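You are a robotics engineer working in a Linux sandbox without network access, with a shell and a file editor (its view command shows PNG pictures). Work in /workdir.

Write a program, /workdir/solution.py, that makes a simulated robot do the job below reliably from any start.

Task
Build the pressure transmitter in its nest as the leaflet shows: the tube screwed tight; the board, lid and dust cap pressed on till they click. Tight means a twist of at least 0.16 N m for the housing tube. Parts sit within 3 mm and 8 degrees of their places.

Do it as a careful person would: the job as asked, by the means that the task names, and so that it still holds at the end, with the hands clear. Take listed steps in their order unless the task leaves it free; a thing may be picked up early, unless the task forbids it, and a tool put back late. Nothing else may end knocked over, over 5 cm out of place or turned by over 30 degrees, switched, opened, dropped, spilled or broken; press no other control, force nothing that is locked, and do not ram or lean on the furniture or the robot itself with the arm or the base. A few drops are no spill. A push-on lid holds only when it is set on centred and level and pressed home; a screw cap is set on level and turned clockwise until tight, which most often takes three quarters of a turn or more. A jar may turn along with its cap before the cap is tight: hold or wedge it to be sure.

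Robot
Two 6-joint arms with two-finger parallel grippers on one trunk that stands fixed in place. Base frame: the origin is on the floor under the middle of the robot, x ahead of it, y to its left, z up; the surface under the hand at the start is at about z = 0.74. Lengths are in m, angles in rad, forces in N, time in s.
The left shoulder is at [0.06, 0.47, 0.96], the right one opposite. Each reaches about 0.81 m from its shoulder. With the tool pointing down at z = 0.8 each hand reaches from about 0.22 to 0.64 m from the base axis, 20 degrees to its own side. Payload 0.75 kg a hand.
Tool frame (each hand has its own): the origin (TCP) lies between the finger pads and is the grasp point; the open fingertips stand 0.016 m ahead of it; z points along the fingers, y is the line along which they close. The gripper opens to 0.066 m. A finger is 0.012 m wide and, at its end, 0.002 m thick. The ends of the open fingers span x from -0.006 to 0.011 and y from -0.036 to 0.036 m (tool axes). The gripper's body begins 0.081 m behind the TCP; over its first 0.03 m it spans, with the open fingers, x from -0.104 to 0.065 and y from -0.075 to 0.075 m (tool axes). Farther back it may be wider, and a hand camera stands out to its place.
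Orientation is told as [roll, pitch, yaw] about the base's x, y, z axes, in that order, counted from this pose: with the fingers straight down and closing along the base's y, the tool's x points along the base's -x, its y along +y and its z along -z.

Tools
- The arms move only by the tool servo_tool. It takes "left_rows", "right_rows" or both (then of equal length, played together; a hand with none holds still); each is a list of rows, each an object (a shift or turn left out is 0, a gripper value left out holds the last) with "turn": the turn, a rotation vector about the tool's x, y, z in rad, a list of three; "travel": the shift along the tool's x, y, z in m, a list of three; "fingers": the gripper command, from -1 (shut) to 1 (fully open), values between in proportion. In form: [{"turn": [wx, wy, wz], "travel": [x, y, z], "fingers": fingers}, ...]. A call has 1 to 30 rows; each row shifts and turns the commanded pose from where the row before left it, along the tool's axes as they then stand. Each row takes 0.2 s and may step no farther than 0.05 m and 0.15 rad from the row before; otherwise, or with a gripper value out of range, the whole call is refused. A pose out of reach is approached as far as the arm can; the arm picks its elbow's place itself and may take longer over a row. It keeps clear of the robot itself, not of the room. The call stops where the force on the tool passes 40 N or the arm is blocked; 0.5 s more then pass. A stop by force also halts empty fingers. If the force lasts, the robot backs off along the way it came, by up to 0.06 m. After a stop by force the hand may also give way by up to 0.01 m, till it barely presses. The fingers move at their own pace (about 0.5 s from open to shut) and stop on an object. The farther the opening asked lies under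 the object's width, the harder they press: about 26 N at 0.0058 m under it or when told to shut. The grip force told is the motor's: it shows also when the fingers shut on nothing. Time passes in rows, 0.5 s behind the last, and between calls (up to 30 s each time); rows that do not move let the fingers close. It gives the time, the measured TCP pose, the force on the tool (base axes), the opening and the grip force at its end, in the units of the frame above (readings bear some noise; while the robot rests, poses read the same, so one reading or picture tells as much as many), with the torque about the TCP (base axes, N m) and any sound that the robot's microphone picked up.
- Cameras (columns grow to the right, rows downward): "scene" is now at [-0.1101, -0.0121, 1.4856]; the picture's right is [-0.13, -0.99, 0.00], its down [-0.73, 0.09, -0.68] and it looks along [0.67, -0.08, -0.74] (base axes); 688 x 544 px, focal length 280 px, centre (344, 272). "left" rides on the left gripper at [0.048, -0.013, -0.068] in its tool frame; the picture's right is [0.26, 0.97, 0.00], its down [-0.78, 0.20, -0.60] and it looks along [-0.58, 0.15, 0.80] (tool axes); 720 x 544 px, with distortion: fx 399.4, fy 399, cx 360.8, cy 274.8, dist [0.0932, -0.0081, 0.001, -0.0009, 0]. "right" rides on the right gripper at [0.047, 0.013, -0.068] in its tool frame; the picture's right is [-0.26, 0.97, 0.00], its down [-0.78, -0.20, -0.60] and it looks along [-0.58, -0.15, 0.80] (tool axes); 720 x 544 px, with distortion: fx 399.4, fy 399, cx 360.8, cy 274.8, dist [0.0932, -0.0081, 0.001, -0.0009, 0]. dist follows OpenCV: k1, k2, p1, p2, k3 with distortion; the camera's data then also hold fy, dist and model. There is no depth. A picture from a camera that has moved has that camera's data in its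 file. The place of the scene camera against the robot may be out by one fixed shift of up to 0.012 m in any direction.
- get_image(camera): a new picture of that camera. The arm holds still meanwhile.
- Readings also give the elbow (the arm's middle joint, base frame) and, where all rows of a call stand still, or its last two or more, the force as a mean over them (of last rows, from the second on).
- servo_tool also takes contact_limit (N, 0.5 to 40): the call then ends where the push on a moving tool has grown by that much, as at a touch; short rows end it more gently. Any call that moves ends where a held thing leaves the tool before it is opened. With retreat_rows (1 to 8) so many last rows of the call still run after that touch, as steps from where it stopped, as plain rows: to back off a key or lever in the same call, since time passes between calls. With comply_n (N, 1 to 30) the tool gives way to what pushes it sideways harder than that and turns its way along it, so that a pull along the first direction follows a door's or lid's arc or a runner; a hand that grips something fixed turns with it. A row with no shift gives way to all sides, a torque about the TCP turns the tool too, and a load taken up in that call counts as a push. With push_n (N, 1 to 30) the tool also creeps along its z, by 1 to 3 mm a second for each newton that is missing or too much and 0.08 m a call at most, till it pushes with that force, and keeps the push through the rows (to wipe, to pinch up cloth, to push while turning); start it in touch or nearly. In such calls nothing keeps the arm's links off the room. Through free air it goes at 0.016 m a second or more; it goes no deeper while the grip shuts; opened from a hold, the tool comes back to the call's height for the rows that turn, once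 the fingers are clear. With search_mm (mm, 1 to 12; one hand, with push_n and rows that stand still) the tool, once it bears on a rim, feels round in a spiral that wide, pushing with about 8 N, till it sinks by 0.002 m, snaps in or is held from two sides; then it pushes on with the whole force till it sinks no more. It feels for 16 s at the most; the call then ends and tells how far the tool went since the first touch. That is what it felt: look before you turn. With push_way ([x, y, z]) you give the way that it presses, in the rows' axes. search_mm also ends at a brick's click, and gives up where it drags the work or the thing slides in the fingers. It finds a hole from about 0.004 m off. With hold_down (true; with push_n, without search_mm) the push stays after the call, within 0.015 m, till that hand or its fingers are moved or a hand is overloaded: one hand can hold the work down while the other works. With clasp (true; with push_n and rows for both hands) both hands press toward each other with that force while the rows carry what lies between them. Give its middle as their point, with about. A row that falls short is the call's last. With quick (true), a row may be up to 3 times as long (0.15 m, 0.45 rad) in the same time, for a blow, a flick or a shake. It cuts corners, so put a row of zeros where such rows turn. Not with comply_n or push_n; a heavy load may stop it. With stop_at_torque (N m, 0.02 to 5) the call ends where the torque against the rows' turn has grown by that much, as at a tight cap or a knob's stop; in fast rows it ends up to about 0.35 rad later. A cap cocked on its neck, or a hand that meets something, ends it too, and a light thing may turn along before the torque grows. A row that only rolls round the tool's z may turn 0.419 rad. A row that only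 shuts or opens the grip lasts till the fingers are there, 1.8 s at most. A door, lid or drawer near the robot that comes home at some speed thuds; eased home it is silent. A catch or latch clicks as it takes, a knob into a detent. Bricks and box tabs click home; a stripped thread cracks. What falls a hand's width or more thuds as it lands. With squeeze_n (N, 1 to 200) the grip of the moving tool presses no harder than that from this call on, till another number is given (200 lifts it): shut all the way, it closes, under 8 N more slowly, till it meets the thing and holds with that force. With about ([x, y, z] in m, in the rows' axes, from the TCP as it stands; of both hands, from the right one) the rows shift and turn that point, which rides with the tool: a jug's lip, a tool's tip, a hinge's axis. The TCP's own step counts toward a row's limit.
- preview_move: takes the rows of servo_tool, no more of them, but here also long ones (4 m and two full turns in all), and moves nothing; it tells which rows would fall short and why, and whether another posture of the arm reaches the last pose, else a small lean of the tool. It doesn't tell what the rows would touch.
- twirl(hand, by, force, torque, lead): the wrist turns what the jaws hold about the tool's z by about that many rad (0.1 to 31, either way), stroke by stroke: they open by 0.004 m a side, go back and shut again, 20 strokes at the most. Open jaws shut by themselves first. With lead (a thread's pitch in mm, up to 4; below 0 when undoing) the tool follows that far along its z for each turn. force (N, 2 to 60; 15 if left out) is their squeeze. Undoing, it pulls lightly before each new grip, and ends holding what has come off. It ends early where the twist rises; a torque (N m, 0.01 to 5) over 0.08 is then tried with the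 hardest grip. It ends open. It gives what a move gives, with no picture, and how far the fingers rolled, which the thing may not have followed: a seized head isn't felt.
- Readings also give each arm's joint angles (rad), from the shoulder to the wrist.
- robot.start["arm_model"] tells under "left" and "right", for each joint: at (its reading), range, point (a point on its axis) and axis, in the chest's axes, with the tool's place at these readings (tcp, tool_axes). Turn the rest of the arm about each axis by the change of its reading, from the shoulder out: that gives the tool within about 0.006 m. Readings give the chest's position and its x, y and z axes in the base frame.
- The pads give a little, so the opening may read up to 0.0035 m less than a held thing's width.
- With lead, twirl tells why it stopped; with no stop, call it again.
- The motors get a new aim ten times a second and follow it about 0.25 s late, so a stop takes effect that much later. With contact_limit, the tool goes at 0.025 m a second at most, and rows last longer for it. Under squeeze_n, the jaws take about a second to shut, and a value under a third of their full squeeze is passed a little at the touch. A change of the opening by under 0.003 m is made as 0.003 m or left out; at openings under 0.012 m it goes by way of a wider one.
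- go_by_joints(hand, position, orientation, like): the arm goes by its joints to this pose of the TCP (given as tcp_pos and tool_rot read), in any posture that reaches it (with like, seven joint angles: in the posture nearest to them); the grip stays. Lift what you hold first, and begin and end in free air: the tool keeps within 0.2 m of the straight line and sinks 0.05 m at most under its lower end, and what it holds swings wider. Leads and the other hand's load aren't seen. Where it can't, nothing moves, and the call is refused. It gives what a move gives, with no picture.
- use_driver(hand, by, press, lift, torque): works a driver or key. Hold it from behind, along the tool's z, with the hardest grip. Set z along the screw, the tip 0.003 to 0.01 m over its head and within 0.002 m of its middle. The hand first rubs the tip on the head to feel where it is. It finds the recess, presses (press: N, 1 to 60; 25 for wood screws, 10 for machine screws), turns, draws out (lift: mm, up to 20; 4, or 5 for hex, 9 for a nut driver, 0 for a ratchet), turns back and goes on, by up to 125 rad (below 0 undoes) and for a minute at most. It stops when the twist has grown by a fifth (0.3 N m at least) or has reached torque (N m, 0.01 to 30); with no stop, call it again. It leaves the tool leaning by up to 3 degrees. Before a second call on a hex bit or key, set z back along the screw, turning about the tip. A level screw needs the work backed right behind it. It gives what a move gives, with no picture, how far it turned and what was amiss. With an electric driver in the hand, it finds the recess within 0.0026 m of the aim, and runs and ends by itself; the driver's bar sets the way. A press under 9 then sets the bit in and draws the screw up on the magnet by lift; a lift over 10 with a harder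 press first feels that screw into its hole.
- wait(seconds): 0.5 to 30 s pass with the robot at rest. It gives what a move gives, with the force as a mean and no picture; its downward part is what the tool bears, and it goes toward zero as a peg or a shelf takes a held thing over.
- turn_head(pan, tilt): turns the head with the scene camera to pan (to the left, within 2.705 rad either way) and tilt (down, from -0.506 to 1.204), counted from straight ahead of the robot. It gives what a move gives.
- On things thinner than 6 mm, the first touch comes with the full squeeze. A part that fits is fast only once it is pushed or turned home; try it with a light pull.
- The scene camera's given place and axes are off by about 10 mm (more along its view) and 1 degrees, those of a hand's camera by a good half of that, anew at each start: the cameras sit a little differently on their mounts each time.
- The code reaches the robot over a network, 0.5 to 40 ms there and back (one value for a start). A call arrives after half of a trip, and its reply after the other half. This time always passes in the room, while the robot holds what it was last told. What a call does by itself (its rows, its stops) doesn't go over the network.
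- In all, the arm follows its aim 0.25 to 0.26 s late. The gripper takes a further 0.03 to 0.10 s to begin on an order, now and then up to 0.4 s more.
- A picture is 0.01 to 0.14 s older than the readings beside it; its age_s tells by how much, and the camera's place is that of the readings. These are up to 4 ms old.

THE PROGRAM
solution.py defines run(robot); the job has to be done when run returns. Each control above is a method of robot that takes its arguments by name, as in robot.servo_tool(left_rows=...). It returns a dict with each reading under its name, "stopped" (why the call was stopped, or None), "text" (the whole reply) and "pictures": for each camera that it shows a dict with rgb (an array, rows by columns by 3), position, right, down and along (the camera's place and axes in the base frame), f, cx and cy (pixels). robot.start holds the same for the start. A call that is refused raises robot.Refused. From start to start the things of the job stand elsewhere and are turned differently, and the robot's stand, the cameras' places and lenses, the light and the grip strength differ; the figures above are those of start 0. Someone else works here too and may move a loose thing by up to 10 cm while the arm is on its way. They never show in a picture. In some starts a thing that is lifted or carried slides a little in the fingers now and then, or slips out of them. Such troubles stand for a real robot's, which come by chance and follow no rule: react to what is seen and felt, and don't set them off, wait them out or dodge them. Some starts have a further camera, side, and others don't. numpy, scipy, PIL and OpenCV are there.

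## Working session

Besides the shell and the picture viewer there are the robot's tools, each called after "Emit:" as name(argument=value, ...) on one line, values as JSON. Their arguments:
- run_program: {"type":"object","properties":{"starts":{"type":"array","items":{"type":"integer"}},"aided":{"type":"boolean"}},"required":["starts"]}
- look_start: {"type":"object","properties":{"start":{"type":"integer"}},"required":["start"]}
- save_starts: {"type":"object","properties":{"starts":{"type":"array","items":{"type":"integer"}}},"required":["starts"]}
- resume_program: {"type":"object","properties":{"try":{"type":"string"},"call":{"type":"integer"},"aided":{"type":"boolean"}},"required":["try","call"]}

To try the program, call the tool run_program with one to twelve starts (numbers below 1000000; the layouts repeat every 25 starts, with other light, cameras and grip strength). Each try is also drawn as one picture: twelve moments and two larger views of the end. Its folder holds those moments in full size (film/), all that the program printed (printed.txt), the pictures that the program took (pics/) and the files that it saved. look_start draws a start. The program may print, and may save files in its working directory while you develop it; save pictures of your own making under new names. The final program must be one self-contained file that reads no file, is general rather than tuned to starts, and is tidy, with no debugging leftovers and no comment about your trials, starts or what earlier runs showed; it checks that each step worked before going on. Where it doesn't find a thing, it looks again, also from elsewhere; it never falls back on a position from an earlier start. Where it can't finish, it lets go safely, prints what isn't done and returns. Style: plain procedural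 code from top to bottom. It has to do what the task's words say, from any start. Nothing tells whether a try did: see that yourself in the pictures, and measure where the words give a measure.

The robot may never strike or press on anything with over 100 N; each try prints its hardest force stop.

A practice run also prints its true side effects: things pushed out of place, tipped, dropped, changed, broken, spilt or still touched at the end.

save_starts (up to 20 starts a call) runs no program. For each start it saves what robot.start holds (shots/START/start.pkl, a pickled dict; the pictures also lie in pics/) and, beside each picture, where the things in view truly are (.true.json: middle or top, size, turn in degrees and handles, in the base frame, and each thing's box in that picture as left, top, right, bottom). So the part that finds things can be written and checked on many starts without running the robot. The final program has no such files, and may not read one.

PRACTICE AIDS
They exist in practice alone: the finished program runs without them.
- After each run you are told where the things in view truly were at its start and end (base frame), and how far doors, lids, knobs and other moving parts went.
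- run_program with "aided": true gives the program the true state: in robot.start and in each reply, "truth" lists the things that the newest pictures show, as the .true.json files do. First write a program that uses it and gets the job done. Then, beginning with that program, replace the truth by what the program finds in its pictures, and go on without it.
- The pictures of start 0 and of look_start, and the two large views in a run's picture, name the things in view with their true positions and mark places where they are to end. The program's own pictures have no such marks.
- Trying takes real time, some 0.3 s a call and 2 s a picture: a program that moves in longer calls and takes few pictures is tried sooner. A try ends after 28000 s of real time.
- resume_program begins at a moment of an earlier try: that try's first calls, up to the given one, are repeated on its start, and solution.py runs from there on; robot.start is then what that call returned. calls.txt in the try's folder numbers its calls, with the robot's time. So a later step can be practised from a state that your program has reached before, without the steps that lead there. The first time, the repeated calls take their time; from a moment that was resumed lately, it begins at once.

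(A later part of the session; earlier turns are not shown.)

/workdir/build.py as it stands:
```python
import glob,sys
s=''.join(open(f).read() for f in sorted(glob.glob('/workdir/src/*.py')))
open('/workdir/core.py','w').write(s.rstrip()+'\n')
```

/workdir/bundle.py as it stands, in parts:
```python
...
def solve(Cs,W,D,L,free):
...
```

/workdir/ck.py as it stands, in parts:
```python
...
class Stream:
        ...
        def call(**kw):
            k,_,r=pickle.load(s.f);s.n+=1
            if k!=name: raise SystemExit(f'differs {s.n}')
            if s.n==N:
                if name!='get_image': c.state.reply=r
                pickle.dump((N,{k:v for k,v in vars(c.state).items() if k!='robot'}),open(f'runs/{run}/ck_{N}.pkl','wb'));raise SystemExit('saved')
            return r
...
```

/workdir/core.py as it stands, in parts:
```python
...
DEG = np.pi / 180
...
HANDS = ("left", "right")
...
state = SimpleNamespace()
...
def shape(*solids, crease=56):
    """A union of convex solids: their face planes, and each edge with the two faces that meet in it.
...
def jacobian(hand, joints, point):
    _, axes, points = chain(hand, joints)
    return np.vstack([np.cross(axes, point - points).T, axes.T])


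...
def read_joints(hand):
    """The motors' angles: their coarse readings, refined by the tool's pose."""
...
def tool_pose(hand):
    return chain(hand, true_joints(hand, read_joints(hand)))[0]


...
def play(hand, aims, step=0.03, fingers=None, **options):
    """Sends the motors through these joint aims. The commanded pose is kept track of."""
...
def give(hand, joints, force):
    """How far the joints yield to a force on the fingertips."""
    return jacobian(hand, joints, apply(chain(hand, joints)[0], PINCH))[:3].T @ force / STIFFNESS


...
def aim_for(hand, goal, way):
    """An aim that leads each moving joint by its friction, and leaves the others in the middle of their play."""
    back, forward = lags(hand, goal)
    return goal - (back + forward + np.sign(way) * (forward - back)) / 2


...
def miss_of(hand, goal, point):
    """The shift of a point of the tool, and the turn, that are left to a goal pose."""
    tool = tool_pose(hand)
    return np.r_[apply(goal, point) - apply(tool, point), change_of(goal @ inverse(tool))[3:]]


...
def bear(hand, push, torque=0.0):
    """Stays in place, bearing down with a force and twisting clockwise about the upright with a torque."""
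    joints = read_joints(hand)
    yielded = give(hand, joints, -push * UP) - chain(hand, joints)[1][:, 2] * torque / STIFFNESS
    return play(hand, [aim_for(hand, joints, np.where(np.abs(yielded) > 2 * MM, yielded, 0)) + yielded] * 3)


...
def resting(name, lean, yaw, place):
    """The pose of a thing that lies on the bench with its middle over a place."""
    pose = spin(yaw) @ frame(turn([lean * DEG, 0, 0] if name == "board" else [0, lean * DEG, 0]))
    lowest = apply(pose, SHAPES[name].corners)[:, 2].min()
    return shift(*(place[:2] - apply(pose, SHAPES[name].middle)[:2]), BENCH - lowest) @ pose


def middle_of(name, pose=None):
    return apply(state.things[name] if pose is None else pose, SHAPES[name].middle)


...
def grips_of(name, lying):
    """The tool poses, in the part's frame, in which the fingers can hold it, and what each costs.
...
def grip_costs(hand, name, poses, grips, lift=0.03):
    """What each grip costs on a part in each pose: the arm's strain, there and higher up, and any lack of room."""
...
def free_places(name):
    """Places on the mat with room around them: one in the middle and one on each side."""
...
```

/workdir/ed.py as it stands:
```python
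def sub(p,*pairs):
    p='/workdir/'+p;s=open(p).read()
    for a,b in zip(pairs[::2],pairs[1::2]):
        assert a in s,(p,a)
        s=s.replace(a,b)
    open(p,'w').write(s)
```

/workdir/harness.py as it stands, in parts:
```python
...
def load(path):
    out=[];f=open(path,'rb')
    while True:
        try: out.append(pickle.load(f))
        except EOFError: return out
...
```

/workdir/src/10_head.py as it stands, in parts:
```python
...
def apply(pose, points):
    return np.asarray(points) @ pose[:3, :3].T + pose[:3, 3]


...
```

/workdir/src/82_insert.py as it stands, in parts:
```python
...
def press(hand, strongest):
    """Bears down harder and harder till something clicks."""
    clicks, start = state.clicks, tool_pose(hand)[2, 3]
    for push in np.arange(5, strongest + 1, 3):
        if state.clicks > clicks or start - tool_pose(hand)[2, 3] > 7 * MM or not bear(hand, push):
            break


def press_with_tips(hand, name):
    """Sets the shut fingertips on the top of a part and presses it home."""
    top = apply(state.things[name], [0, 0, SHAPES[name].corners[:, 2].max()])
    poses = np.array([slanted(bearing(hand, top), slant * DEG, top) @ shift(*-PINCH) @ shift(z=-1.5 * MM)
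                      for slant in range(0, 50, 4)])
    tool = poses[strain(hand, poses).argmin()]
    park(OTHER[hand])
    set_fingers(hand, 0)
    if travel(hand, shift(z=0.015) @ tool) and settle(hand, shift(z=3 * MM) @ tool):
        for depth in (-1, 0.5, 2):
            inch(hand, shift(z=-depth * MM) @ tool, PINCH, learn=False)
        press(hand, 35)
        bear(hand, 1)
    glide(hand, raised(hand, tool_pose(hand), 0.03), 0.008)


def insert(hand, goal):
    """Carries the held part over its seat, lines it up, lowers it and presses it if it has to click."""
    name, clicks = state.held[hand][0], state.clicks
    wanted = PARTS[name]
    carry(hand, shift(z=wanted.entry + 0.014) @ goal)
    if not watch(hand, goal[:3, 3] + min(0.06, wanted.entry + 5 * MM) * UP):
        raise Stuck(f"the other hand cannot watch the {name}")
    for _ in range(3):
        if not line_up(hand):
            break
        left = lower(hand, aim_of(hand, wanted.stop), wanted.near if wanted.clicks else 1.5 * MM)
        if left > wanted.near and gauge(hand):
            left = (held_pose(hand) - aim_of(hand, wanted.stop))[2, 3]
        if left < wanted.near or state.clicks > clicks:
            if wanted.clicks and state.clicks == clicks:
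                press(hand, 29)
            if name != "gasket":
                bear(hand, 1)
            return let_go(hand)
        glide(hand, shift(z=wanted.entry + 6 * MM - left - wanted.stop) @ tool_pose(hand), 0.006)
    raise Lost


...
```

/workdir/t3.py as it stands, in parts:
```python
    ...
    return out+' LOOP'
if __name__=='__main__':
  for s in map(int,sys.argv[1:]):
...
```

```bash
cd /workdir && python3 - <<'EOF'
from ed import sub
sub('src/82_insert.py','''    """Bears down harder and harder till something clicks."""
    clicks, start = state.clicks, tool_pose(hand)[2, 3]
    for push in np.arange(5, strongest + 1, 3):
        if state.clicks > clicks or start - tool_pose(hand)[2, 3] > 7 * MM or not bear(hand, push):
            break
''','''    """Bears down harder and harder till something clicks or the fingers slide, steering against any drift."""
    clicks, start, joints = state.clicks, tool_pose(hand), read_joints(hand)
    rates = jacobian(hand, joints, apply(start, PINCH))
    aim = aim_for(hand, joints, np.array([0, 1, 0, 0, 0, 0]))
    for push in range(4, strongest + 1, 2):
        miss = miss_of(hand, start, PINCH)
        if state.clicks > clicks or miss[2] > 4 * MM or np.linalg.norm(miss[:2]) > 5 * MM:
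            break
        aim += 0.7 * np.linalg.solve(rates, miss * [1, 1, 0, 1, 1, 1])
        if not play(hand, [aim + give(hand, joints, -push * UP)] * 3):
            break
''','press(hand, 35)','press(hand, 32)','press(hand, 29)','press(hand, round(0.8 * min(wanted.squeeze, 30)))')
EOF
grep -A75 'checkpoint port' runs/033_start14/log.txt | cut -c1-160 | grep -A70 'plan   gasket' | head -75
```

```text
193 plan   gasket cost 9.90 left relay False q [-0.42  0.81  1.48 -0.64  1.33 -0.74] [-0.54  0.88  1.22 -0.89  0.82 -1.56]
196 resight   gasket True [384.   184.65 770.58] lean 0 TRUE [372 184 772] yaw -99.0 tilt 0
198 resight   gasket True [384.19 184.79 770.52] lean 0 TRUE [372 184 772] yaw -99.0 tilt 0
200 inch left True [ 0.4 -0.9 -1.6  4.4 -2.1  5.4] z786.3 push 0 F[-7.1, 3.4, 2.2] w32.7
201 inch left True [-1.3 -0.1  0.7  3.7  8.4  2.5] z784.1 push 0 F[-4.1, 3.1, 2.4] w32.7
202 inch left True [ 0.2 -0.3 -1.3  1.2 -5.1  2. ] z786.1 push 0 F[-5.6, 1.9, -1.7] w32.7
202 settle left True 3 calls [ 0.2 -0.3 -1.3  1.2 -5.1  2. ]
204 inch left True [-2.2  0.4 -1.7  3.5  9.1  1.3] z770.5 push 0 F[2.5, -0.6, 1.2] w32.7
205 inch left True [-1.9  0.3 -1.4  3.8  7.7  0.2] z770.2 push 0 F[0.5, -0.4, 2.3] w32.7
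206 inch left True [-1.4  0.5 -1.   4.   5.5 -0.1] z769.8 push 0 F[-0.6, 0.8, 2.0] w32.7
207 inch left True [-1.1  0.4 -0.9  4.   3.8  0.5] z769.7 push 0 F[0.2, 0.4, 1.3] w32.7
208 inch left True [ 0.2 -0.2  0.2  4.7 -1.6  4.5] z768.6 push 0 F[-3.1, 1.2, 2.8] w32.7
208 settle left True 5 calls [ 0.2 -0.2  0.2  4.7 -1.6  4.5]
209 set_fingers left True -> 21.1 2.4N
210 pick left  
213 watch left True 
215 gauge left True rel [ 0.2  0.7 18.6  2.7  5.2  0. ] intool [ 4.09 -0.23 15.33] axis [ 676.    5. -737.] sup 0.98
216 inch left True [ 1.  -1.1  2.3 -5.5 -0.2  2.2] z802.5 push 0 F[-0.2, 0.4, 2.5] w21.3
217 inch left True [-0.4  0.1 -0.8  1.8  2.6 -3.8] z805.6 push 0 F[5.5, -2.9, -5.5] w21.3
217 settle left True 2 calls [-0.4  0.1 -0.8  1.8  2.6 -3.8]
219 gauge left True rel [ 0.2  0.2 12.  -3.3 -6.   0. ] intool [ 4.09 -0.11 15.17] axis [ 673.    4. -740.] sup 0.96
219 line_up left True 
220 inch left True [-0.1  2.  -1.3  5.3 13.1 -0.6] z805.0 push 0 F[2.5, -0.8, 2.8] w21.3
221 inch left True [ 0.8  2.1 -0.5  5.4  8.7  1. ] z803.5 push 0 F[1.1, -1.9, 3.2] w21.3
222 inch left True [ 0.8 -0.4  1.   2.6  3.3  3. ] z800.5 push 0 F[-1.0, 0.8, 2.7] w21.3
223 inch left True [-0.1  0.1 -1.8  7.6  0.2 -2.5] z800.3 push 0 F[-11.0, 6.7, 8.0] w21.1
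224 inch left True [-0.3  0.4 -1.9  7.4  2.  -2.5] z800.2 push 0 F[-6.6, 5.1, 8.6] w21.1
225 inch left True [-0.4  0.5 -2.   4.6  7.   2.5] z800.2 push 2 F[-8.4, 4.9, 9.2] w21.1
226 inch left True [-1.  -0.1 -2.   2.8  7.5  4.5] z800.2 push 2 F[-12.2, 8.5, 10.9] w21.1
227 inch left True [-0.2  0.3 -2.1  5.3  9.2  3.3] z800.3 push 3 F[-1.9, 2.8, 11.9] w21.3
228 inch left True [ 0.   1.8 -2.   0.1  6.3  8.5] z800.3 push 3 F[-7.0, 2.7, 8.7] w21.3
229 inch left True [ 0.   0.1 -1.6 -2.3  6.9  6.5] z799.9 push 3 F[11.8, -10.4, -2.6] w21.3
230 inch left True [-1.1 -0.4 -2.1  8.4  7.  -5.7] z800.0 push 0 F[1.8, 0.7, 5.6] w21.3
231 inch left True [-1.1 -0.3 -2.   1.8  5.7  0.1] z800.1 push 0 F[-11.2, 6.9, 5.3] w21.3
232 inch left True [-1.1 -0.3 -2.1  7.5 -0.6  2.8] z800.1 push 2 F[-6.0, 3.2, 8.0] w21.3
233 inch left True [-1.4 -1.  -1.7 -5.3  5.2  4.3] z799.9 push 2 F[0.8, 1.1, 3.9] w21.3
234 inch left True [-1.1 -0.4 -2.1  2.3  6.   2.6] z799.9 push 3 F[-8.2, 6.5, 11.4] w21.3
235 inch left True [-0.7  0.9 -2.2 -4.   2.9 12.1] z800.1 push 3 F[-6.4, 2.8, 7.4] w21.3
236 inch left True [-0.2 -0.4 -2.  -6.8  7.6  4.9] z800.1 push 3 F[12.5, -7.5, -2.6] w21.3
237 inch left True [-1.3 -1.9 -2.  -4.1  8.   1.5] z800.1 push 4 F[-7.2, 4.8, 10.2] w21.1
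238 inch left True [-0.6 -1.7 -1.9 -3.2  5.9  7.3] z800.1 push 4 F[-11.9, 8.1, 9.7] w21.1
239 inch left True [ 0.9  0.2 -1.9 -2.9  5.4  7.3] z800.0 push 4 F[-9.2, 5.6, 11.3] w21.1
240 inch left True [ 0.8  0.4 -2.1 -1.7  9.4  8.3] z800.1 push 4 F[12.1, -9.7, -1.3] w21.3
241 inch left True [-1.9 -1.2 -2.   0.5  6.6  5.9] z800.1 push 5 F[-1.8, 2.9, 10.9] w21.3
242 inch left True [-2.6 -2.4 -2.  -6.3  7.7  1. ] z800.1 push 5 F[-10.6, 9.0, 14.8] w21.1
242 lower left  23 calls left 4.3
244 gauge left True rel [  0.7   0.6   6.4 -15.2 -24.7   0.1] intool [ 3.88  0.23 15.1 ] axis [ 647.    3. -762.] sup 0.98
247 gauge left True rel [ -0.1  -0.2  17.2 -11.7 -17.    0. ] intool [ 3.97 -0.09 14.66] axis [ 654.    0. -757.] sup 0.97
248 inch left True [ 1.7 -1.7 -1.3  1.2 -1.3  5.3] z806.0 push 0 F[-10.8, 6.2, 1.5] w21.3
249 inch left True [-0.8 -0.1 -0.9 -2.8  8.8 -0.3] z805.5 push 0 F[-7.8, 4.9, 3.5] w21.1
250 inch left True [ 0.2  0.1 -0.6 -0.8  4.5  0.2] z805.2 push 0 F[1.6, -1.5, 2.1] w21.1
250 settle left True 3 calls [ 0.2  0.1 -0.6 -0.8  4.5  0.2]
252 gauge left True rel [ 0.2 -0.5 10.2  2.3 -4.   0. ] intool [ 3.2  -0.11 15.9 ] axis [ 652.    0. -758.] sup 0.96
252 line_up left True 
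253 inch left True [ 0.7 -0.4  1.5 -4.2  2.2  1.6] z800.3 push 0 F[-7.6, 4.9, 3.8] w21.1
254 inch left True [ 0.3 -0.3 -0.7 -3.4  0.3  0.3] z798.9 push 0 F[-9.3, 5.9, 5.9] w21.1
255 inch left True [-0.4  0.5 -2.  -1.2  0.7 -1. ] z798.9 push 0 F[-11.4, 6.5, 8.2] w21.1
256 inch left True [-0.6  0.6 -2.  -1.1  3.8  2.1] z798.9 push 0 F[-10.5, 6.4, 7.4] w21.1
257 inch left True [-0.4  0.5 -2.1 -3.1  3.7  9.2] z799.0 push 2 F[-3.0, 0.7, 5.8] w21.3
258 inch left True [-0.8 -0.2 -1.8  4.8  3.4  1.8] z798.8 push 2 F[10.1, -6.2, 3.5] w21.3
259 inch left True [-0.1 -0.1 -2.   7.3  4.5  1.3] z798.9 push 3 F[-9.0, 7.3, 13.2] w21.1
260 inch left True [ 0.2  1.5 -2.1  1.3  2.3  3.2] z798.9 push 3 F[-9.7, 4.9, 11.6] w21.1
261 inch left True [-0.7  0.9 -2.  -6.1  5.7  7. ] z798.9 push 3 F[11.4, -8.1, -1.0] w21.3
262 inch left True [-1.4 -1.2 -2.  -7.8  6.7  4.5] z798.9 push 4 F[-5.0, 3.0, 5.9] w21.3
263 inch left True [-0.9 -1.3 -2.1 -0.5 -1.3 17.7] z799.0 push 4 F[-16.0, 13.0, 12.9] w21.3
264 inch left True [ 1.1  0.4 -1.7 -3.6  4.8 14.1] z798.7 push 4 F[8.8, -5.6, 1.2] w21.3
265 inch left True [-0.1  1.6 -2.2 -2.6  6.2 10.3] z798.9 push 4 F[12.4, -7.3, -0.1] w21.3
266 inch left True [-1.7 -0.3 -1.9 -5.3  6.5  1. ] z798.7 push 5 F[5.7, -4.9, 0.5] w21.3
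267 inch left True [-2.  -2.  -2.2 -1.5  3.9 13.9] z799.0 push 5 F[-13.7, 11.0, 15.1] w21.3
267 lower left  15 calls left 3.4
269 gauge left True rel [  0.7   0.2   5.5 -14.4 -16.8   0. ] intool [ 3.53  0.1  16.11] axis [ 634.   -2. -773.] sup 0.97
```

```bash
cd /workdir && grep 'plan   gasket' runs/03[1-3]*/log.txt | cut -c1-170; grep -A120 'plan   gasket' runs/033_start2/log.txt | grep -v 'inch' | cut -c1-170 | head -40; ls runs/033_start14/fits | tail -20
```

```text
runs/031_start0/log.txt:211 plan   gasket cost 2.70 left relay False q [-0.5   0.6   1.69 -0.11  0.54  0.26] [-0.89  0.87  1.06  0.04  0.9  -0.12]
runs/031_start1/log.txt:114 plan   gasket cost 2.71 left relay False q [-0.71  0.6   1.69 -0.05  0.53  0.11] [-0.88  0.88  1.05  0.04  0.9  -0.12]
runs/032_start12/log.txt:122 plan   gasket cost 5.79 left relay False q [-1.06  0.43  2.08  0.75  0.42 -1.38] [-0.91  0.97  0.9  -0.07  0.86  0.17]
runs/032_start3/log.txt:160 plan   gasket cost 2.35 right relay False q [ 1.12  0.95  0.97 -0.02  1.01  0.09] [ 0.76  0.69  1.39  0.01  0.85 -0.03]
runs/033_start14/log.txt:193 plan   gasket cost 9.90 left relay False q [-0.42  0.81  1.48 -0.64  1.33 -0.74] [-0.54  0.88  1.22 -0.89  0.82 -1.56]
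runs/033_start2/log.txt:251 plan   gasket cost 2.04 left relay False q [-0.42  0.62  1.63 -0.06  0.68  0.25] [-0.68  0.83  1.12 -0.03  0.98  0.12]
runs/033_start4/log.txt:116 plan   gasket cost 4.51 left relay False q [-0.35  0.68  1.57 -0.29  0.51  0.57] [-0.69  0.98  0.88 -0.05  0.87  0.13]
runs/033_start7/log.txt:141 plan   gasket cost 5.54 left relay False q [-0.52  0.65  1.63 -0.56  0.82  1.67] [-0.82  0.95  0.93  0.02  0.84 -0.04]
251 plan   gasket cost 2.04 left relay False q [-0.42  0.62  1.63 -0.06  0.68  0.25] [-0.68  0.83  1.12 -0.03  0.98  0.12]
256 resight   gasket True [511.5  258.77 770.17] lean 0 TRUE [501 256 772] yaw -81.0 tilt 0
258 resight   gasket True [511.21 258.69 770.28] lean 0 TRUE [501 256 772] yaw -81.0 tilt 0
260 settle left True 1 calls [ 0.2  0.2 -0.3 -3.3 -5.1  1.2]
264 settle left True 3 calls [-0.2  0.3  0.4  1.3  2.6 -4.2]
265 set_fingers left True -> 21.0 4.6N
266 pick left  
269 watch left True 
271 gauge left True rel [-0.1 -3.7 19.7 -8.4  3.3 -0. ] intool [ 1.74 -0.24 14.29] axis [-207.    1. -978.] sup 1.00
274 settle left True 3 calls [ 0.3 -0.3 -0.4 -2.   0.6 -1.1]
276 gauge left True rel [ 0.  -0.4 11.5 -1.   0.3 -0. ] intool [ 1.64 -0.45 14.29] axis [-207.    4. -978.] sup 1.00
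276 line_up left True 
292 lower left  16 calls left 2.3
294 gauge left True rel [-0.3 -0.5  4.2 -3.4  3.3 -0. ] intool [ 1.57 -0.23 14.31] axis [-204.    4. -979.] sup 1.00
297 gauge left True rel [ 0.8  0.5 17.  -8.3  7.9 -0. ] intool [ 1.37 -0.19 14.16] axis [-218.    6. -976.] sup 0.95
302 settle left True 5 calls [-0.6 -0.3  0.2 -1.4  5.5  0.5]
304 gauge left True rel [-0.3  0.3 10.3  7.4 -1.5 -0. ] intool [ 1.81 -0.4  14.63] axis [-214.    7. -977.] sup 0.98
304 line_up left True 
322 lower left  18 calls left 2.1
324 gauge left True rel [ -0.6  -0.9   4.3 -23.   15.4  -0. ] intool [ 2.11 -0.32 14.42] axis [-240.   10. -971.] sup 0.99
327 gauge left True rel [ -0.2  -0.4  15.8 -27.6  21.1  -0. ] intool [ 1.62 -0.44 14.01] axis [-248.    7. -969.] sup 0.98
329 settle left True 2 calls [ 0.4  0.  -0.1 -0.2 -0.6 -1.2]
331 gauge left True rel [-0.  -0.6 10.6 -4.5  3.2 -0. ] intool [ 1.92 -0.43 14.33] axis [-253.    8. -967.] sup 0.93
331 line_up left True 
348 lower left  17 calls left 2.7
350 gauge left True rel [-0.2  0.6  4.7 -4.8  4.7 -0. ] intool [ 1.8  -0.29 14.33] axis [-258.   11. -966.] sup 0.98
351 insert left RAISED Lost() w21.0
351 travel left False 
351 set_down left RAISED Stuck('there is no free way for the gasket') w21.0
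351 empty left RAISED Stuck('there is no free way for the gasket') w21.0
351 travel left False 
351 set_down left RAISED Stuck('there is no free way for the gasket') w21.0
351 empty left RAISED Stuck('there is no free way for the gasket') w21.0
Traceback (most recent call last):
  File "/workdir/core.py", line 1719, in mount
    (set_down if move.relay else insert)(move.hand, move.goal)
    ~~~~~~~~~~~~~~~~~~~~~~~~~~~~~~~~~~~~^^^^^^^^^^^^^^^^^^^^^^
  File "/workdir/harness.py", line 103, in g
    try: r=f(*a,**k)
           ~^^^^^^^^
0122_147_tube.jpg
0128_152_port.jpg
0130_157_port.jpg
0152_164_port.jpg
0160_171_port.jpg
0188_178_port.jpg
0196_183_holder.jpg
0196_184_gasket.jpg
0198_189_holder.jpg
0198_190_gasket.jpg
0215_197_gasket.jpg
0219_204_gasket.jpg
0244_211_gasket.jpg
0247_218_gasket.jpg
0252_225_gasket.jpg
0269_232_gasket.jpg
0272_239_gasket.jpg
0278_246_gasket.jpg
0286_253_gasket.jpg
0303_260_gasket.jpg
```

```bash
cd /workdir && python3 build.py && cat > t10.py <<'EOF'
import os;os.environ['OPENBLAS_NUM_THREADS']='1'
import core as c, harness as H, numpy as np, pickle,sys
from core import *
n,d=pickle.load(open(sys.argv[1],'rb'));vars(state).update(d)
name='port';start=state.things[name]
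print(start[:3,:3].round(2), {k:(middle_of(k)*1000).round() for k in state.things})
grips,own=grips_of(name,True)
for hand in HANDS:
    cost=grip_costs(hand,name,start[None],grips)[0]
    able=np.isfinite(cost);print(hand,able.sum())
    ax=np.degrees(np.arccos(-grips[able][:,2,2]));print(' angle tool/-axis',np.unique(ax.round()))
    rests=np.array([resting(name,0,yaw*DEG,place) for place in free_places(name) for yaw in range(0,360,30)])
    if able.any():
        cc=grip_costs(hand,name,rests,grips[able]);print(' upright feasible',np.isfinite(cc).sum(),cc.min())
print(free_places(name))
EOF
python3 t10.py runs/033_start20/ck_stock.pkl; python3 t10.py runs/033_start8/ck_stock.pkl
```

```text
[[-0.    0.18  0.98]
 [ 0.01  0.98 -0.18]
 [-1.    0.01 -0.  ]] {'nest': array([504.,  -4., 757.]), 'holder': array([575., 217., 756.]), 'tube': array([394., -10., 760.]), 'port': array([489., 195., 760.]), 'lid': array([ 488., -124.,  754.]), 'cell': array([559., -90., 746.]), 'carrier': array([495.,  95., 752.]), 'cap': array([ 466., -182.,  748.]), 'gasket': array([580., 208., 771.]), 'board': array([595., 177., 780.])}
left 50
 angle tool/-axis [ 66.  72.  78.  84.  90.  96. 102. 108. 114. 120. 126. 132. 138. 144.]
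 upright feasible 0 inf
right 0
 angle tool/-axis []
[array([0.32, 0.06, 0.74]), array([0.38, 0.2 , 0.74]), array([ 0.38, -0.2 ,  0.74])]
[[ 0.21  0.92 -0.34]
 [ 0.79 -0.36 -0.5 ]
 [-0.58 -0.16 -0.8 ]] {'nest': array([452.,  -9., 756.]), 'holder': array([378., 187., 755.]), 'tube': array([ 541., -115.,  759.]), 'port': array([255., 202., 762.]), 'lid': array([536.,   1., 754.]), 'cell': array([343.,  14., 746.]), 'carrier': array([343., 324., 752.]), 'cap': array([ 494., -208.,  747.]), 'gasket': array([383., 178., 770.]), 'board': array([398., 146., 779.])}
left 146
 angle tool/-axis [ 90.  96. 102. 108. 114. 120. 126. 132. 138. 144. 150. 156. 162. 168. 174. 180.]
 upright feasible 0 inf
right 4
 angle tool/-axis [102. 108.]
 upright feasible 0 inf
[array([ 0.33, -0.08,  0.74]), array([0.48, 0.23, 0.74]), array([ 0.38, -0.2 ,  0.74])]
```

```bash
cd /workdir && ls runs/033_start20/pics | head -40 | tr '\n' ' '; ls runs/033_start20/fits | head -40 | tr '\n' ' '; echo; ls runs/033_start8/fits | head -60 | tr '\n' ' '; cat jm.py crop.py
```

```text
000_left.json 000_left.png 000_right.json 000_right.png 000_scene.json 000_scene.png 004_scene.json 004_scene.png 006_left.json 006_left.png 008_left.json 008_left.png 011_left.json 011_left.png 013_left.json 013_left.png 016_left.json 016_left.png 018_left.json 018_left.png 021_left.json 021_left.png 023_left.json 023_left.png 026_left.json 026_left.png 031_right.json 031_right.png 033_right.json 033_right.png 036_right.json 036_right.png 038_right.json 038_right.png 041_right.json 041_right.png 043_right.json 043_right.png 046_right.json 046_right.png 0048_071_holder.jpg 0048_072_holder.jpg 0048_073_holder.jpg 0048_074_holder.jpg 0048_075_holder.jpg 0048_076_holder.jpg 0048_077_holder.jpg 0048_078_holder.jpg 0050_079_port.jpg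 0050_080_port.jpg 0050_081_port.jpg 0050_082_port.jpg 0050_083_port.jpg 0050_084_port.jpg 0050_085_port.jpg 0050_086_port.jpg 0052_087_carrier.jpg 0052_088_carrier.jpg 0052_089_carrier.jpg 0052_090_carrier.jpg 0052_091_carrier.jpg 0052_092_carrier.jpg 0052_093_carrier.jpg 0052_094_carrier.jpg 0056_095_tube.jpg 0056_096_tube.jpg 0056_097_tube.jpg 0056_098_tube.jpg 0056_099_tube.jpg 0056_100_tube.jpg 0056_101_tube.jpg 0056_102_tube.jpg 0058_103_cell.jpg 0060_104_lid.jpg 0062_105_cap.jpg 0068_110_port.jpg 0070_115_port.jpg 0099_116_port.jpg 0099_117_port.jpg 0099_118_port.jpg 
0048_071_holder.jpg 0048_072_holder.jpg 0048_073_holder.jpg 0048_074_holder.jpg 0048_075_holder.jpg 0048_076_holder.jpg 0048_077_holder.jpg 0048_078_holder.jpg 0050_079_carrier.jpg 0050_080_carrier.jpg 0050_081_carrier.jpg 0050_082_carrier.jpg 0050_083_carrier.jpg 0050_084_carrier.jpg 0050_085_carrier.jpg 0050_086_carrier.jpg 0052_087_port.jpg 0052_088_port.jpg 0052_089_port.jpg 0052_090_port.jpg 0052_091_port.jpg 0052_092_port.jpg 0052_093_port.jpg 0052_094_port.jpg 0054_095_cell.jpg 0056_096_lid.jpg 0060_097_tube.jpg 0060_098_tube.jpg 0060_099_tube.jpg 0060_100_tube.jpg 0060_101_tube.jpg 0060_102_tube.jpg 0060_103_tube.jpg 0060_104_tube.jpg 0062_105_cap.jpg 0068_110_lid.jpg 0070_115_lid.jpg 0098_116_lid.jpg 0104_121_port.jpg 0106_126_port.jpg 0124_127_port.jpg 0124_128_port.jpg 0124_129_port.jpg 0124_130_port.jpg 0124_131_port.jpg 0124_132_port.jpg 0124_133_port.jpg 0124_134_port.jpg 0132_139_port.jpg 0136_140_port.jpg 0136_141_port.jpg 0136_142_port.jpg 0136_143_port.jpg 0136_144_port.jpg 0136_145_port.jpg 0136_146_port.jpg 0136_147_port.jpg 0142_152_port.jpg 0144_157_port.jpg 0167_158_port.jpg import sys,cv2,numpy as np
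# jm.py cols scale files... -> v/a.png
cols,sc=int(sys.argv[1]),float(sys.argv[2]);ims=[]
for f in sys.argv[3:]:
    im=cv2.imread(f);im=cv2.resize(im,None,fx=sc,fy=sc,interpolation=cv2.INTER_AREA if sc<1 else cv2.INTER_CUBIC)
    cv2.putText(im,f.split('/')[-1][:-4],(5,im.shape[0]-6),0,0.45,(255,255,0),1);ims.append(im)
h=max(i.shape[0] for i in ims);w=max(i.shape[1] for i in ims)
ims=[cv2.copyMakeBorder(i,0,h-i.shape[0],0,w-i.shape[1],0) for i in ims]
while len(ims)%cols: ims.append(ims[0]*0)
cv2.imwrite('v/a.png',np.vstack([np.hstack(ims[i:i+cols]) for i in range(0,len(ims),cols)]))
import sys,cv2,numpy as np,glob
# crop.py out cols size scale files[:x:y]...   (pictures shown turned by 180 degrees)
out,cols,w,s=sys.argv[1],int(sys.argv[2]),int(sys.argv[3]),float(sys.argv[4])
ims=[]
for a in sys.argv[5:]:
    a=a.split(':');f=glob.glob(a[0])[0];x,y=(int(a[1]),int(a[2])) if len(a)>1 else (372,270)
    im=cv2.copyMakeBorder(cv2.imread(f)[::-1,::-1],300,300,300,300,cv2.BORDER_CONSTANT)
    im=cv2.resize(im[300+y-w//2:300+y+w//2,300+x-w//2:300+x+w//2],None,fx=s,fy=s,interpolation=cv2.INTER_CUBIC)
    cv2.putText(im,f.split('/')[-1][:-4],(5,18),0,0.6,(0,255,255),2);ims.append(im)
while len(ims)%cols: ims.append(ims[0]*0)
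cv2.imwrite(out,np.vstack([np.hstack(ims[i:i+cols]) for i in range(0,len(ims),cols)]))
```

```bash
cd /workdir && python3 crop.py v/a.png 3 220 2.2 runs/033_start20/pics/050_left.png runs/033_start8/pics/052_left.png runs/033_start8/pics/167_left.png runs/033_start2/pics/052_left.png runs/033_start7/pics/059_left.png runs/033_start14/pics/054_left.png
```

```text
Traceback (most recent call last):
  File "/workdir/crop.py", line 6, in <module>
    a=a.split(':');f=glob.glob(a[0])[0];x,y=(int(a[1]),int(a[2])) if len(a)>1 else (372,270)
                     ~~~~~~~~~~~~~~~^^^
IndexError: list index out of range
```

View /workdir/v/a.png

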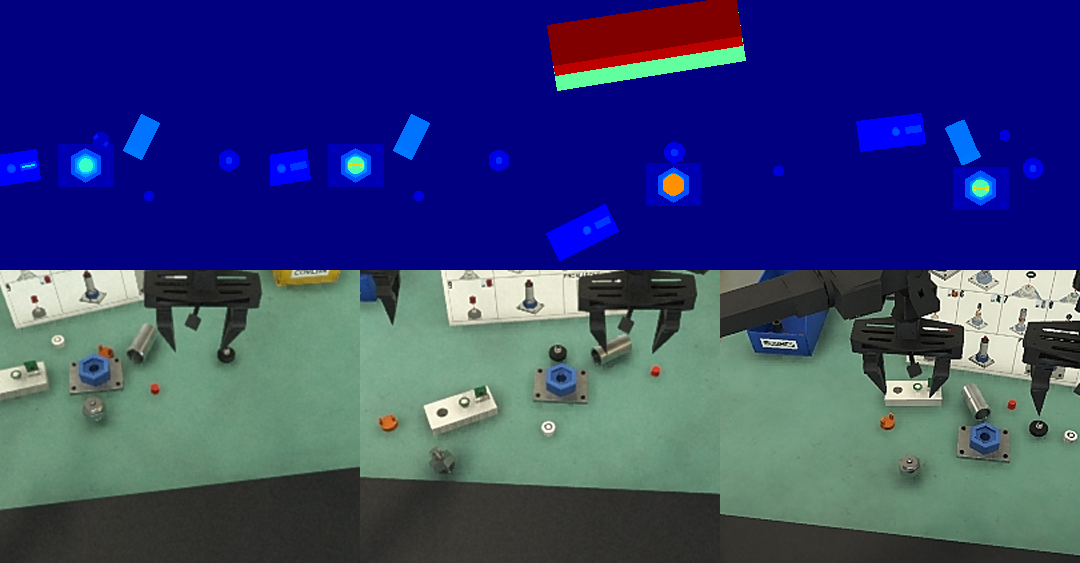

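```bash
cd /workdir && for s in 20 8 2 7 14; do ls runs/033_start$s/pics/*.png | xargs -n1 basename | awk -F_ '$1>46 && $1<70' | tr '\n' ' '; echo; done; ls runs/033_start8/pics/*.png | xargs -n1 basename | awk -F_ '$1>100 && $1<220' | tr '\n' ' '
```

```text
048_right.png 051_right.png 055_scene.png 056_scene.png 058_left.png 061_left.png 064_left.png 
048_right.png 051_right.png 055_scene.png 056_scene.png 058_left.png 061_left.png 063_left.png 066_left.png 068_left.png 
048_right.png 051_right.png 055_scene.png 056_scene.png 058_left.png 061_left.png 063_left.png 067_scene.png 069_left.png 
048_right.png 050_right.png 053_right.png 057_scene.png 058_scene.png 060_left.png 063_left.png 066_scene.png 068_left.png 
048_right.png 051_right.png 055_scene.png 056_scene.png 058_left.png 061_left.png 063_left.png 066_left.png 
118_right.png 121_scene.png 124_left.png 127_left.png 146_left.png 151_scene.png 155_left.png 160_left.png 164_scene.png 167_left.png 169_left.png 194_left.png 198_scene.png 200_left.png 202_left.png 204_left.png 207_left.png 211_right.png 216_left.png 218_left.png 
```

```bash
cd /workdir && cat > pic.py <<'EOF'
"""pic.py cols size scale run:call[:x:y]... -> v/a.png (hand pictures turned by 180 degrees)"""
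import sys,cv2,numpy as np,pickle
def fetch(run,call):
    f=open(f'/workdir/runs/{run}/replies.pkl','rb')
    for i in range(call+1): n,k,r=pickle.load(f)
    return k['camera'],r['pictures'][k['camera']],r
if __name__=='__main__':
    cols,w,s=int(sys.argv[1]),int(sys.argv[2]),float(sys.argv[3]);ims=[]
    for a in sys.argv[4:]:
        a=a.split(':');cam,p,_=fetch(a[0],int(a[1]));im=p['rgb'][...,::-1]
        if cam!='scene': im=im[::-1,::-1]
        x,y=(int(a[2]),int(a[3])) if len(a)>2 else (360,270)
        if w:
            im=cv2.copyMakeBorder(np.ascontiguousarray(im),300,300,300,300,cv2.BORDER_CONSTANT)[300+y-w//2:300+y+w//2,300+x-w//2:300+x+w//2]
        else: im=cv2.copyMakeBorder(np.ascontiguousarray(im),0,0,0,720-im.shape[1],cv2.BORDER_CONSTANT)
        im=cv2.resize(im,None,fx=s,fy=s,interpolation=cv2.INTER_CUBIC)
        cv2.putText(im,':'.join(a[:2]),(5,18),0,0.6,(0,255,255),2);ims.append(im)
    while len(ims)%cols: ims.append(ims[0]*0)
    cv2.imwrite('v/a.png',np.vstack([np.hstack(ims[i:i+cols]) for i in range(0,len(ims),cols)]))
EOF
python3 pic.py 3 220 2.2 033_start20:50 033_start8:52 033_start8:167 033_start2:52 033_start7:59 033_start14:54
```

```text
(no output)
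```

View /workdir/v/a.png

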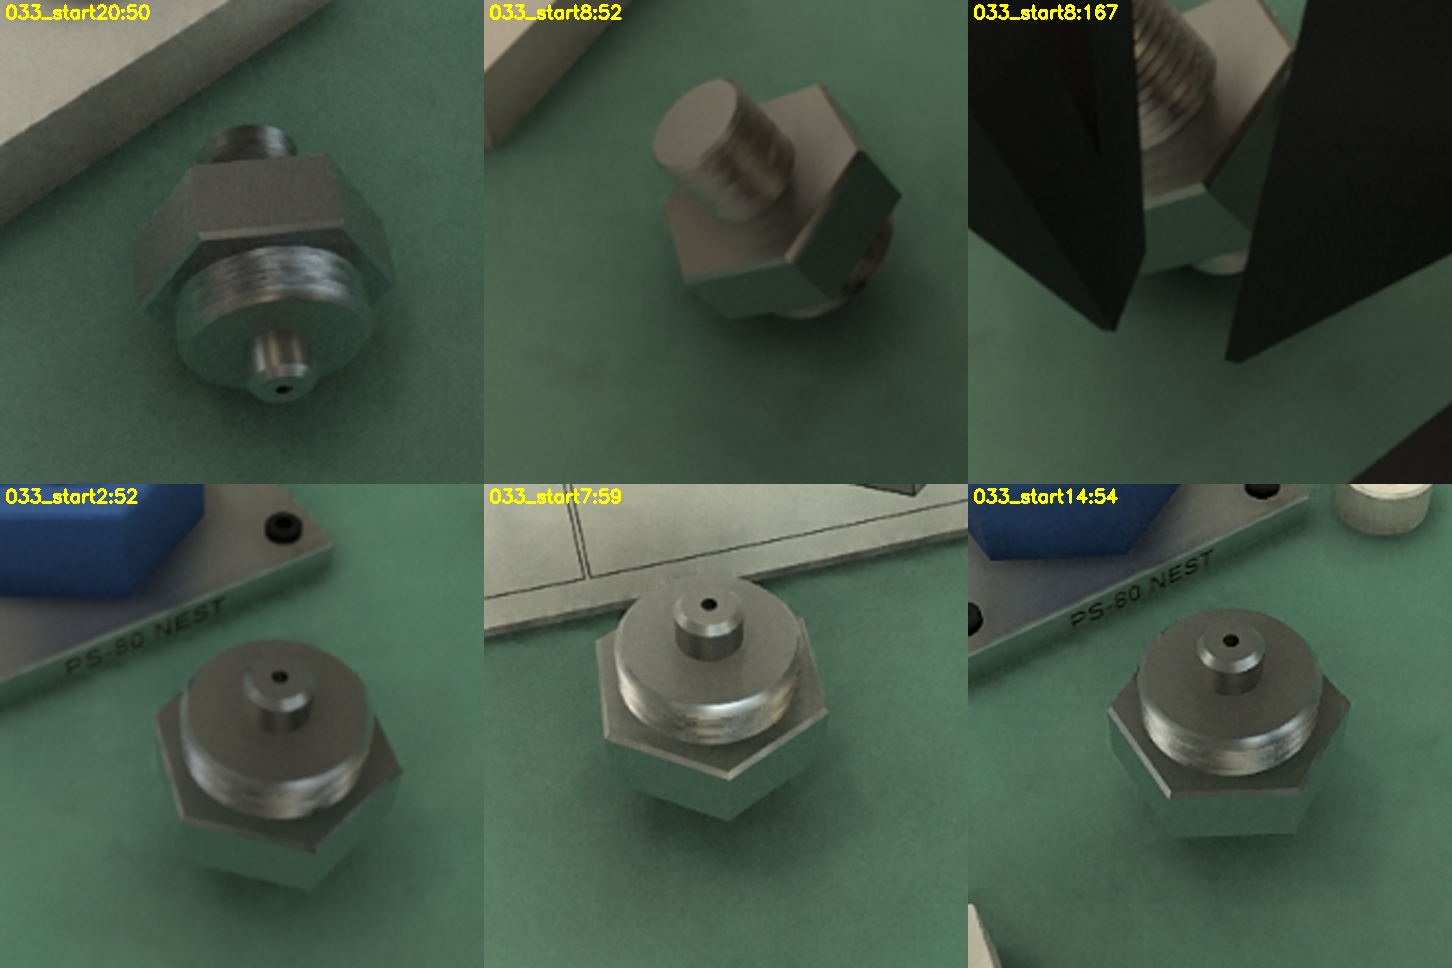

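```bash
cd /workdir && grep -h 'examine   tube True' runs/033_start{2,4,7,8,14,20}/log.txt | head -20; grep -E 'resight   tube' runs/033_start2/log.txt | head -3; a=$(for s in 2 4 7 8 14 20; do n=$(grep -m1 'examine   tube True' runs/033_start$s/log.txt | cut -d' ' -f1); echo 033_start$s:$n; done); python3 pic.py 4 300 1.3 $a 033_start2:108 033_start2:127
```

```text
67 examine   tube True [577.31  -2.06 758.64] lean 90 TRUE [565  -4 761] yaw -27.0 tilt 91
127 examine   tube True [735.92  45.55 760.42] lean 91 TRUE [371 215 780] yaw -127.0 tilt 179
157 examine   tube True [735.39  45.93 760.47] lean 91 TRUE [371 215 780] yaw -127.0 tilt 179
242 examine   tube True [695.02 244.19 759.63] lean 92 TRUE [371 215 780] yaw -127.0 tilt 179
56 examine   tube True [482.42 113.6  760.06] lean 91 TRUE [474 115 761] yaw -97.0 tilt 91
351 examine   tube True [379.33 199.99 759.46] lean 90 TRUE [370 202 761] yaw -169.0 tilt 91
366 examine   tube True [381.42 271.42 759.23] lean 91 TRUE [372 274 761] yaw 178.0 tilt 91
65 examine   tube True [607.75 -32.41 759.57] lean 90 TRUE [601 -31 761] yaw 73.0 tilt 91
374 examine   tube True [ 415.27 -217.93  759.03] lean 91 TRUE [ 410 -216  761] yaw 26.0 tilt 91
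60 examine   tube True [ 540.87 -114.56  759.05] lean 91 TRUE [ 541 -104  761] yaw -55.0 tilt 91
52 examine   tube True [636.43  72.57 759.85] lean 90 TRUE [621  72 761] yaw -22.0 tilt 91
122 examine   tube True [296.62 300.01 760.  ] lean 91 TRUE [287 300 761] yaw 16.0 tilt 91
56 examine   tube True [394.   -10.32 759.69] lean 91 TRUE [390  -8 761] yaw -146.0 tilt 91
77 resight   tube True [575.32  -0.17 760.16] lean 90 TRUE [565  -4 761] yaw -27.0 tilt 91
79 resight   tube True [575.94  -0.57 759.7 ] lean 89 TRUE [565  -4 761] yaw -27.0 tilt 91
```

View /workdir/v/a.png

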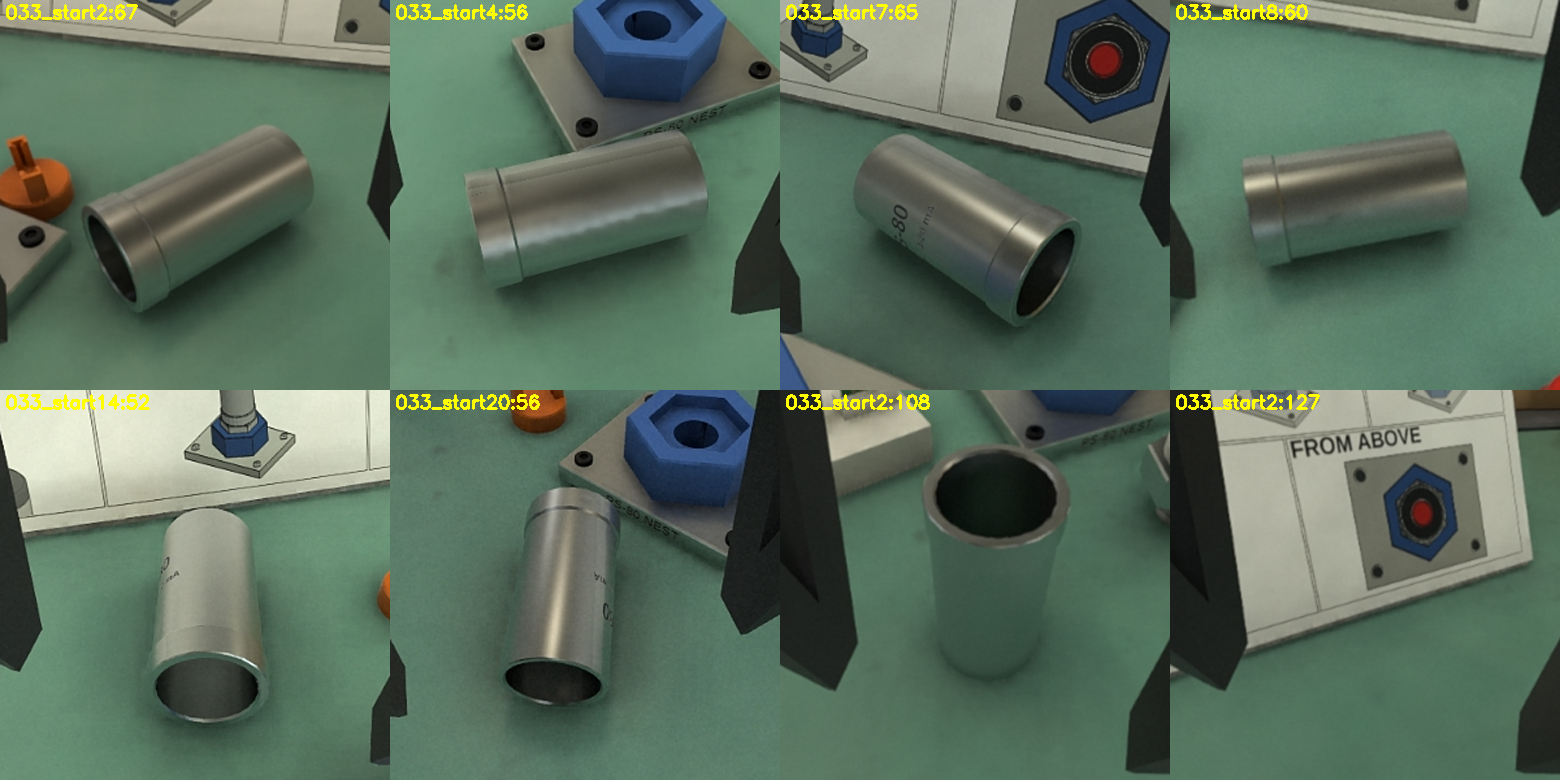

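```bash
cd /workdir && sed -n '/^101 plan/,/^136 /p' runs/033_start8/log.txt | cut -c1-170; python3 jm.py 3 0.7 runs/033_start8/fits/0104* runs/033_start8/fits/0106* runs/033_start8/fits/0132* runs/033_start8/fits/0142* runs/033_start8/fits/0144* runs/033_start8/fits/0124_127*; python3 - <<'EOF'
import harness as H
L=H.load('runs/033_start8/replies.pkl')
for i in range(114,124): print(i,L[i][0],{k:v for k,v in L[i][1].items() if 'rows' not in k},L[i][2]['left_opening'],L[i][2]['left_tcp_pos'],L[i][2]['stopped'])
EOF
```

```text
101 plan   port cost 48.75 left relay True q [-1.15  0.7   1.75  0.35  1.28  0.64] [-0.52  0.6   1.78 -0.    0.45  0.01]
104 resight   port True [254.61 202.08 761.82] lean 143 TRUE [251 208 764] yaw 75.0 tilt 143
106 resight   port True [254.35 202.6  760.36] lean 143 TRUE [251 208 764] yaw 75.0 tilt 143
108 inch left True [0.  0.1 0.4 7.3 5.2 4.6] z799.1 push 0 F[-0.1, 2.2, -0.8] w58.1
108 settle left True 1 calls [0.  0.1 0.4 7.3 5.2 4.6]
110 inch left True [  2.4  -0.5 -65.   -6.2  -7.    0.4] z814.2 push 0 F[2.1, -4.6, -4.8] w58.1
111 inch left True [  2.3  -2.3 -86.9 -11.5  -3.4  -0.2] z836.1 push 0 F[-0.4, -0.4, -5.3] w58.1
112 inch left True [   0.9   -1.9 -107.9   -9.4   -4.     2.8] z857.1 push 0 F[-0.5, -0.4, -5.3] w58.1
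113 inch left True [   0.3   -0.3 -127.6  -14.9   -2.5   -3.1] z876.8 push 0 F[1.0, 0.2, -6.0] w58.1
114 inch left True [   1.6   -3.7 -145.1  -19.3   -3.    -3.5] z894.4 push 0 F[-0.1, -0.3, -5.7] w58.1
115 inch left True [   0.8   -0.9 -162.7  -16.2   -8.5    2.3] z911.9 push 0 F[-0.3, -0.1, -6.2] w58.1
116 inch left True [   1.9   -4.  -178.2  -20.9   -7.3   -1.7] z927.4 push 0 F[0.5, -0.3, -4.8] w58.1
117 inch left True [   0.7    0.4 -196.4  -15.2   -4.    -9. ] z945.6 push 0 F[-0.2, 0.0, -5.4] w58.1
118 inch left True [   0.9   -1.6 -222.5    6.9   -3.1   10.2] z971.7 push 0 F[0.4, -1.1, -4.5] w58.1
119 inch left True [  -0.5    1.7 -244.     0.2    4.4   -2.2] z993.3 push 0 F[-1.8, 4.5, -3.7] w58.1
119 settle left True 10 calls [  -0.5    1.7 -244.     0.2    4.4   -2.2]
120 set_fingers left True -> 0.0 21.9N
120 pick left RAISED Lost() w0.0
122 empty left  
124 examine   port True [248.02 217.01 760.68] lean 90 TRUE [251 208 764] yaw 75.0 tilt 143
124 fasten  False port
128 plan   port cost 18.69 left relay True q [-1.33  0.44  2.57  1.93  0.68  0.34] [-0.22  0.91  1.34 -0.82  1.32  2.27]
132 resight   port False [248.02 217.01 760.68] lean 90 TRUE [251 208 764] yaw 75.0 tilt 143
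132 pick left RAISED Lost() w65.9
134 empty left  
136 examine   port True [255.01 201.62 761.9 ] lean 142 TRUE [251 208 764] yaw 75.0 tilt 143
114 servo_tool {} 0.0581 [0.2552, 0.207, 0.9113] None
115 servo_tool {} 0.0581 [0.2558, 0.2043, 0.9288] None
116 servo_tool {} 0.0581 [0.2546, 0.2075, 0.9443] None
117 servo_tool {} 0.0581 [0.2556, 0.2033, 0.9625] None
118 servo_tool {} 0.0581 [0.2548, 0.2058, 0.9887] None
119 servo_tool {} 0.0581 [0.2558, 0.2024, 1.0102] None
120 servo_tool {'squeeze_n': 200} 0.0 [0.2557, 0.2023, 1.0108] None
121 servo_tool {'squeeze_n': 200} 0.0111 [0.2566, 0.2026, 1.0117] None
122 servo_tool {} 0.0111 [0.2549, 0.2025, 1.0944] None
123 servo_tool {} 0.0111 [0.2551, 0.2031, 1.1021] None
```

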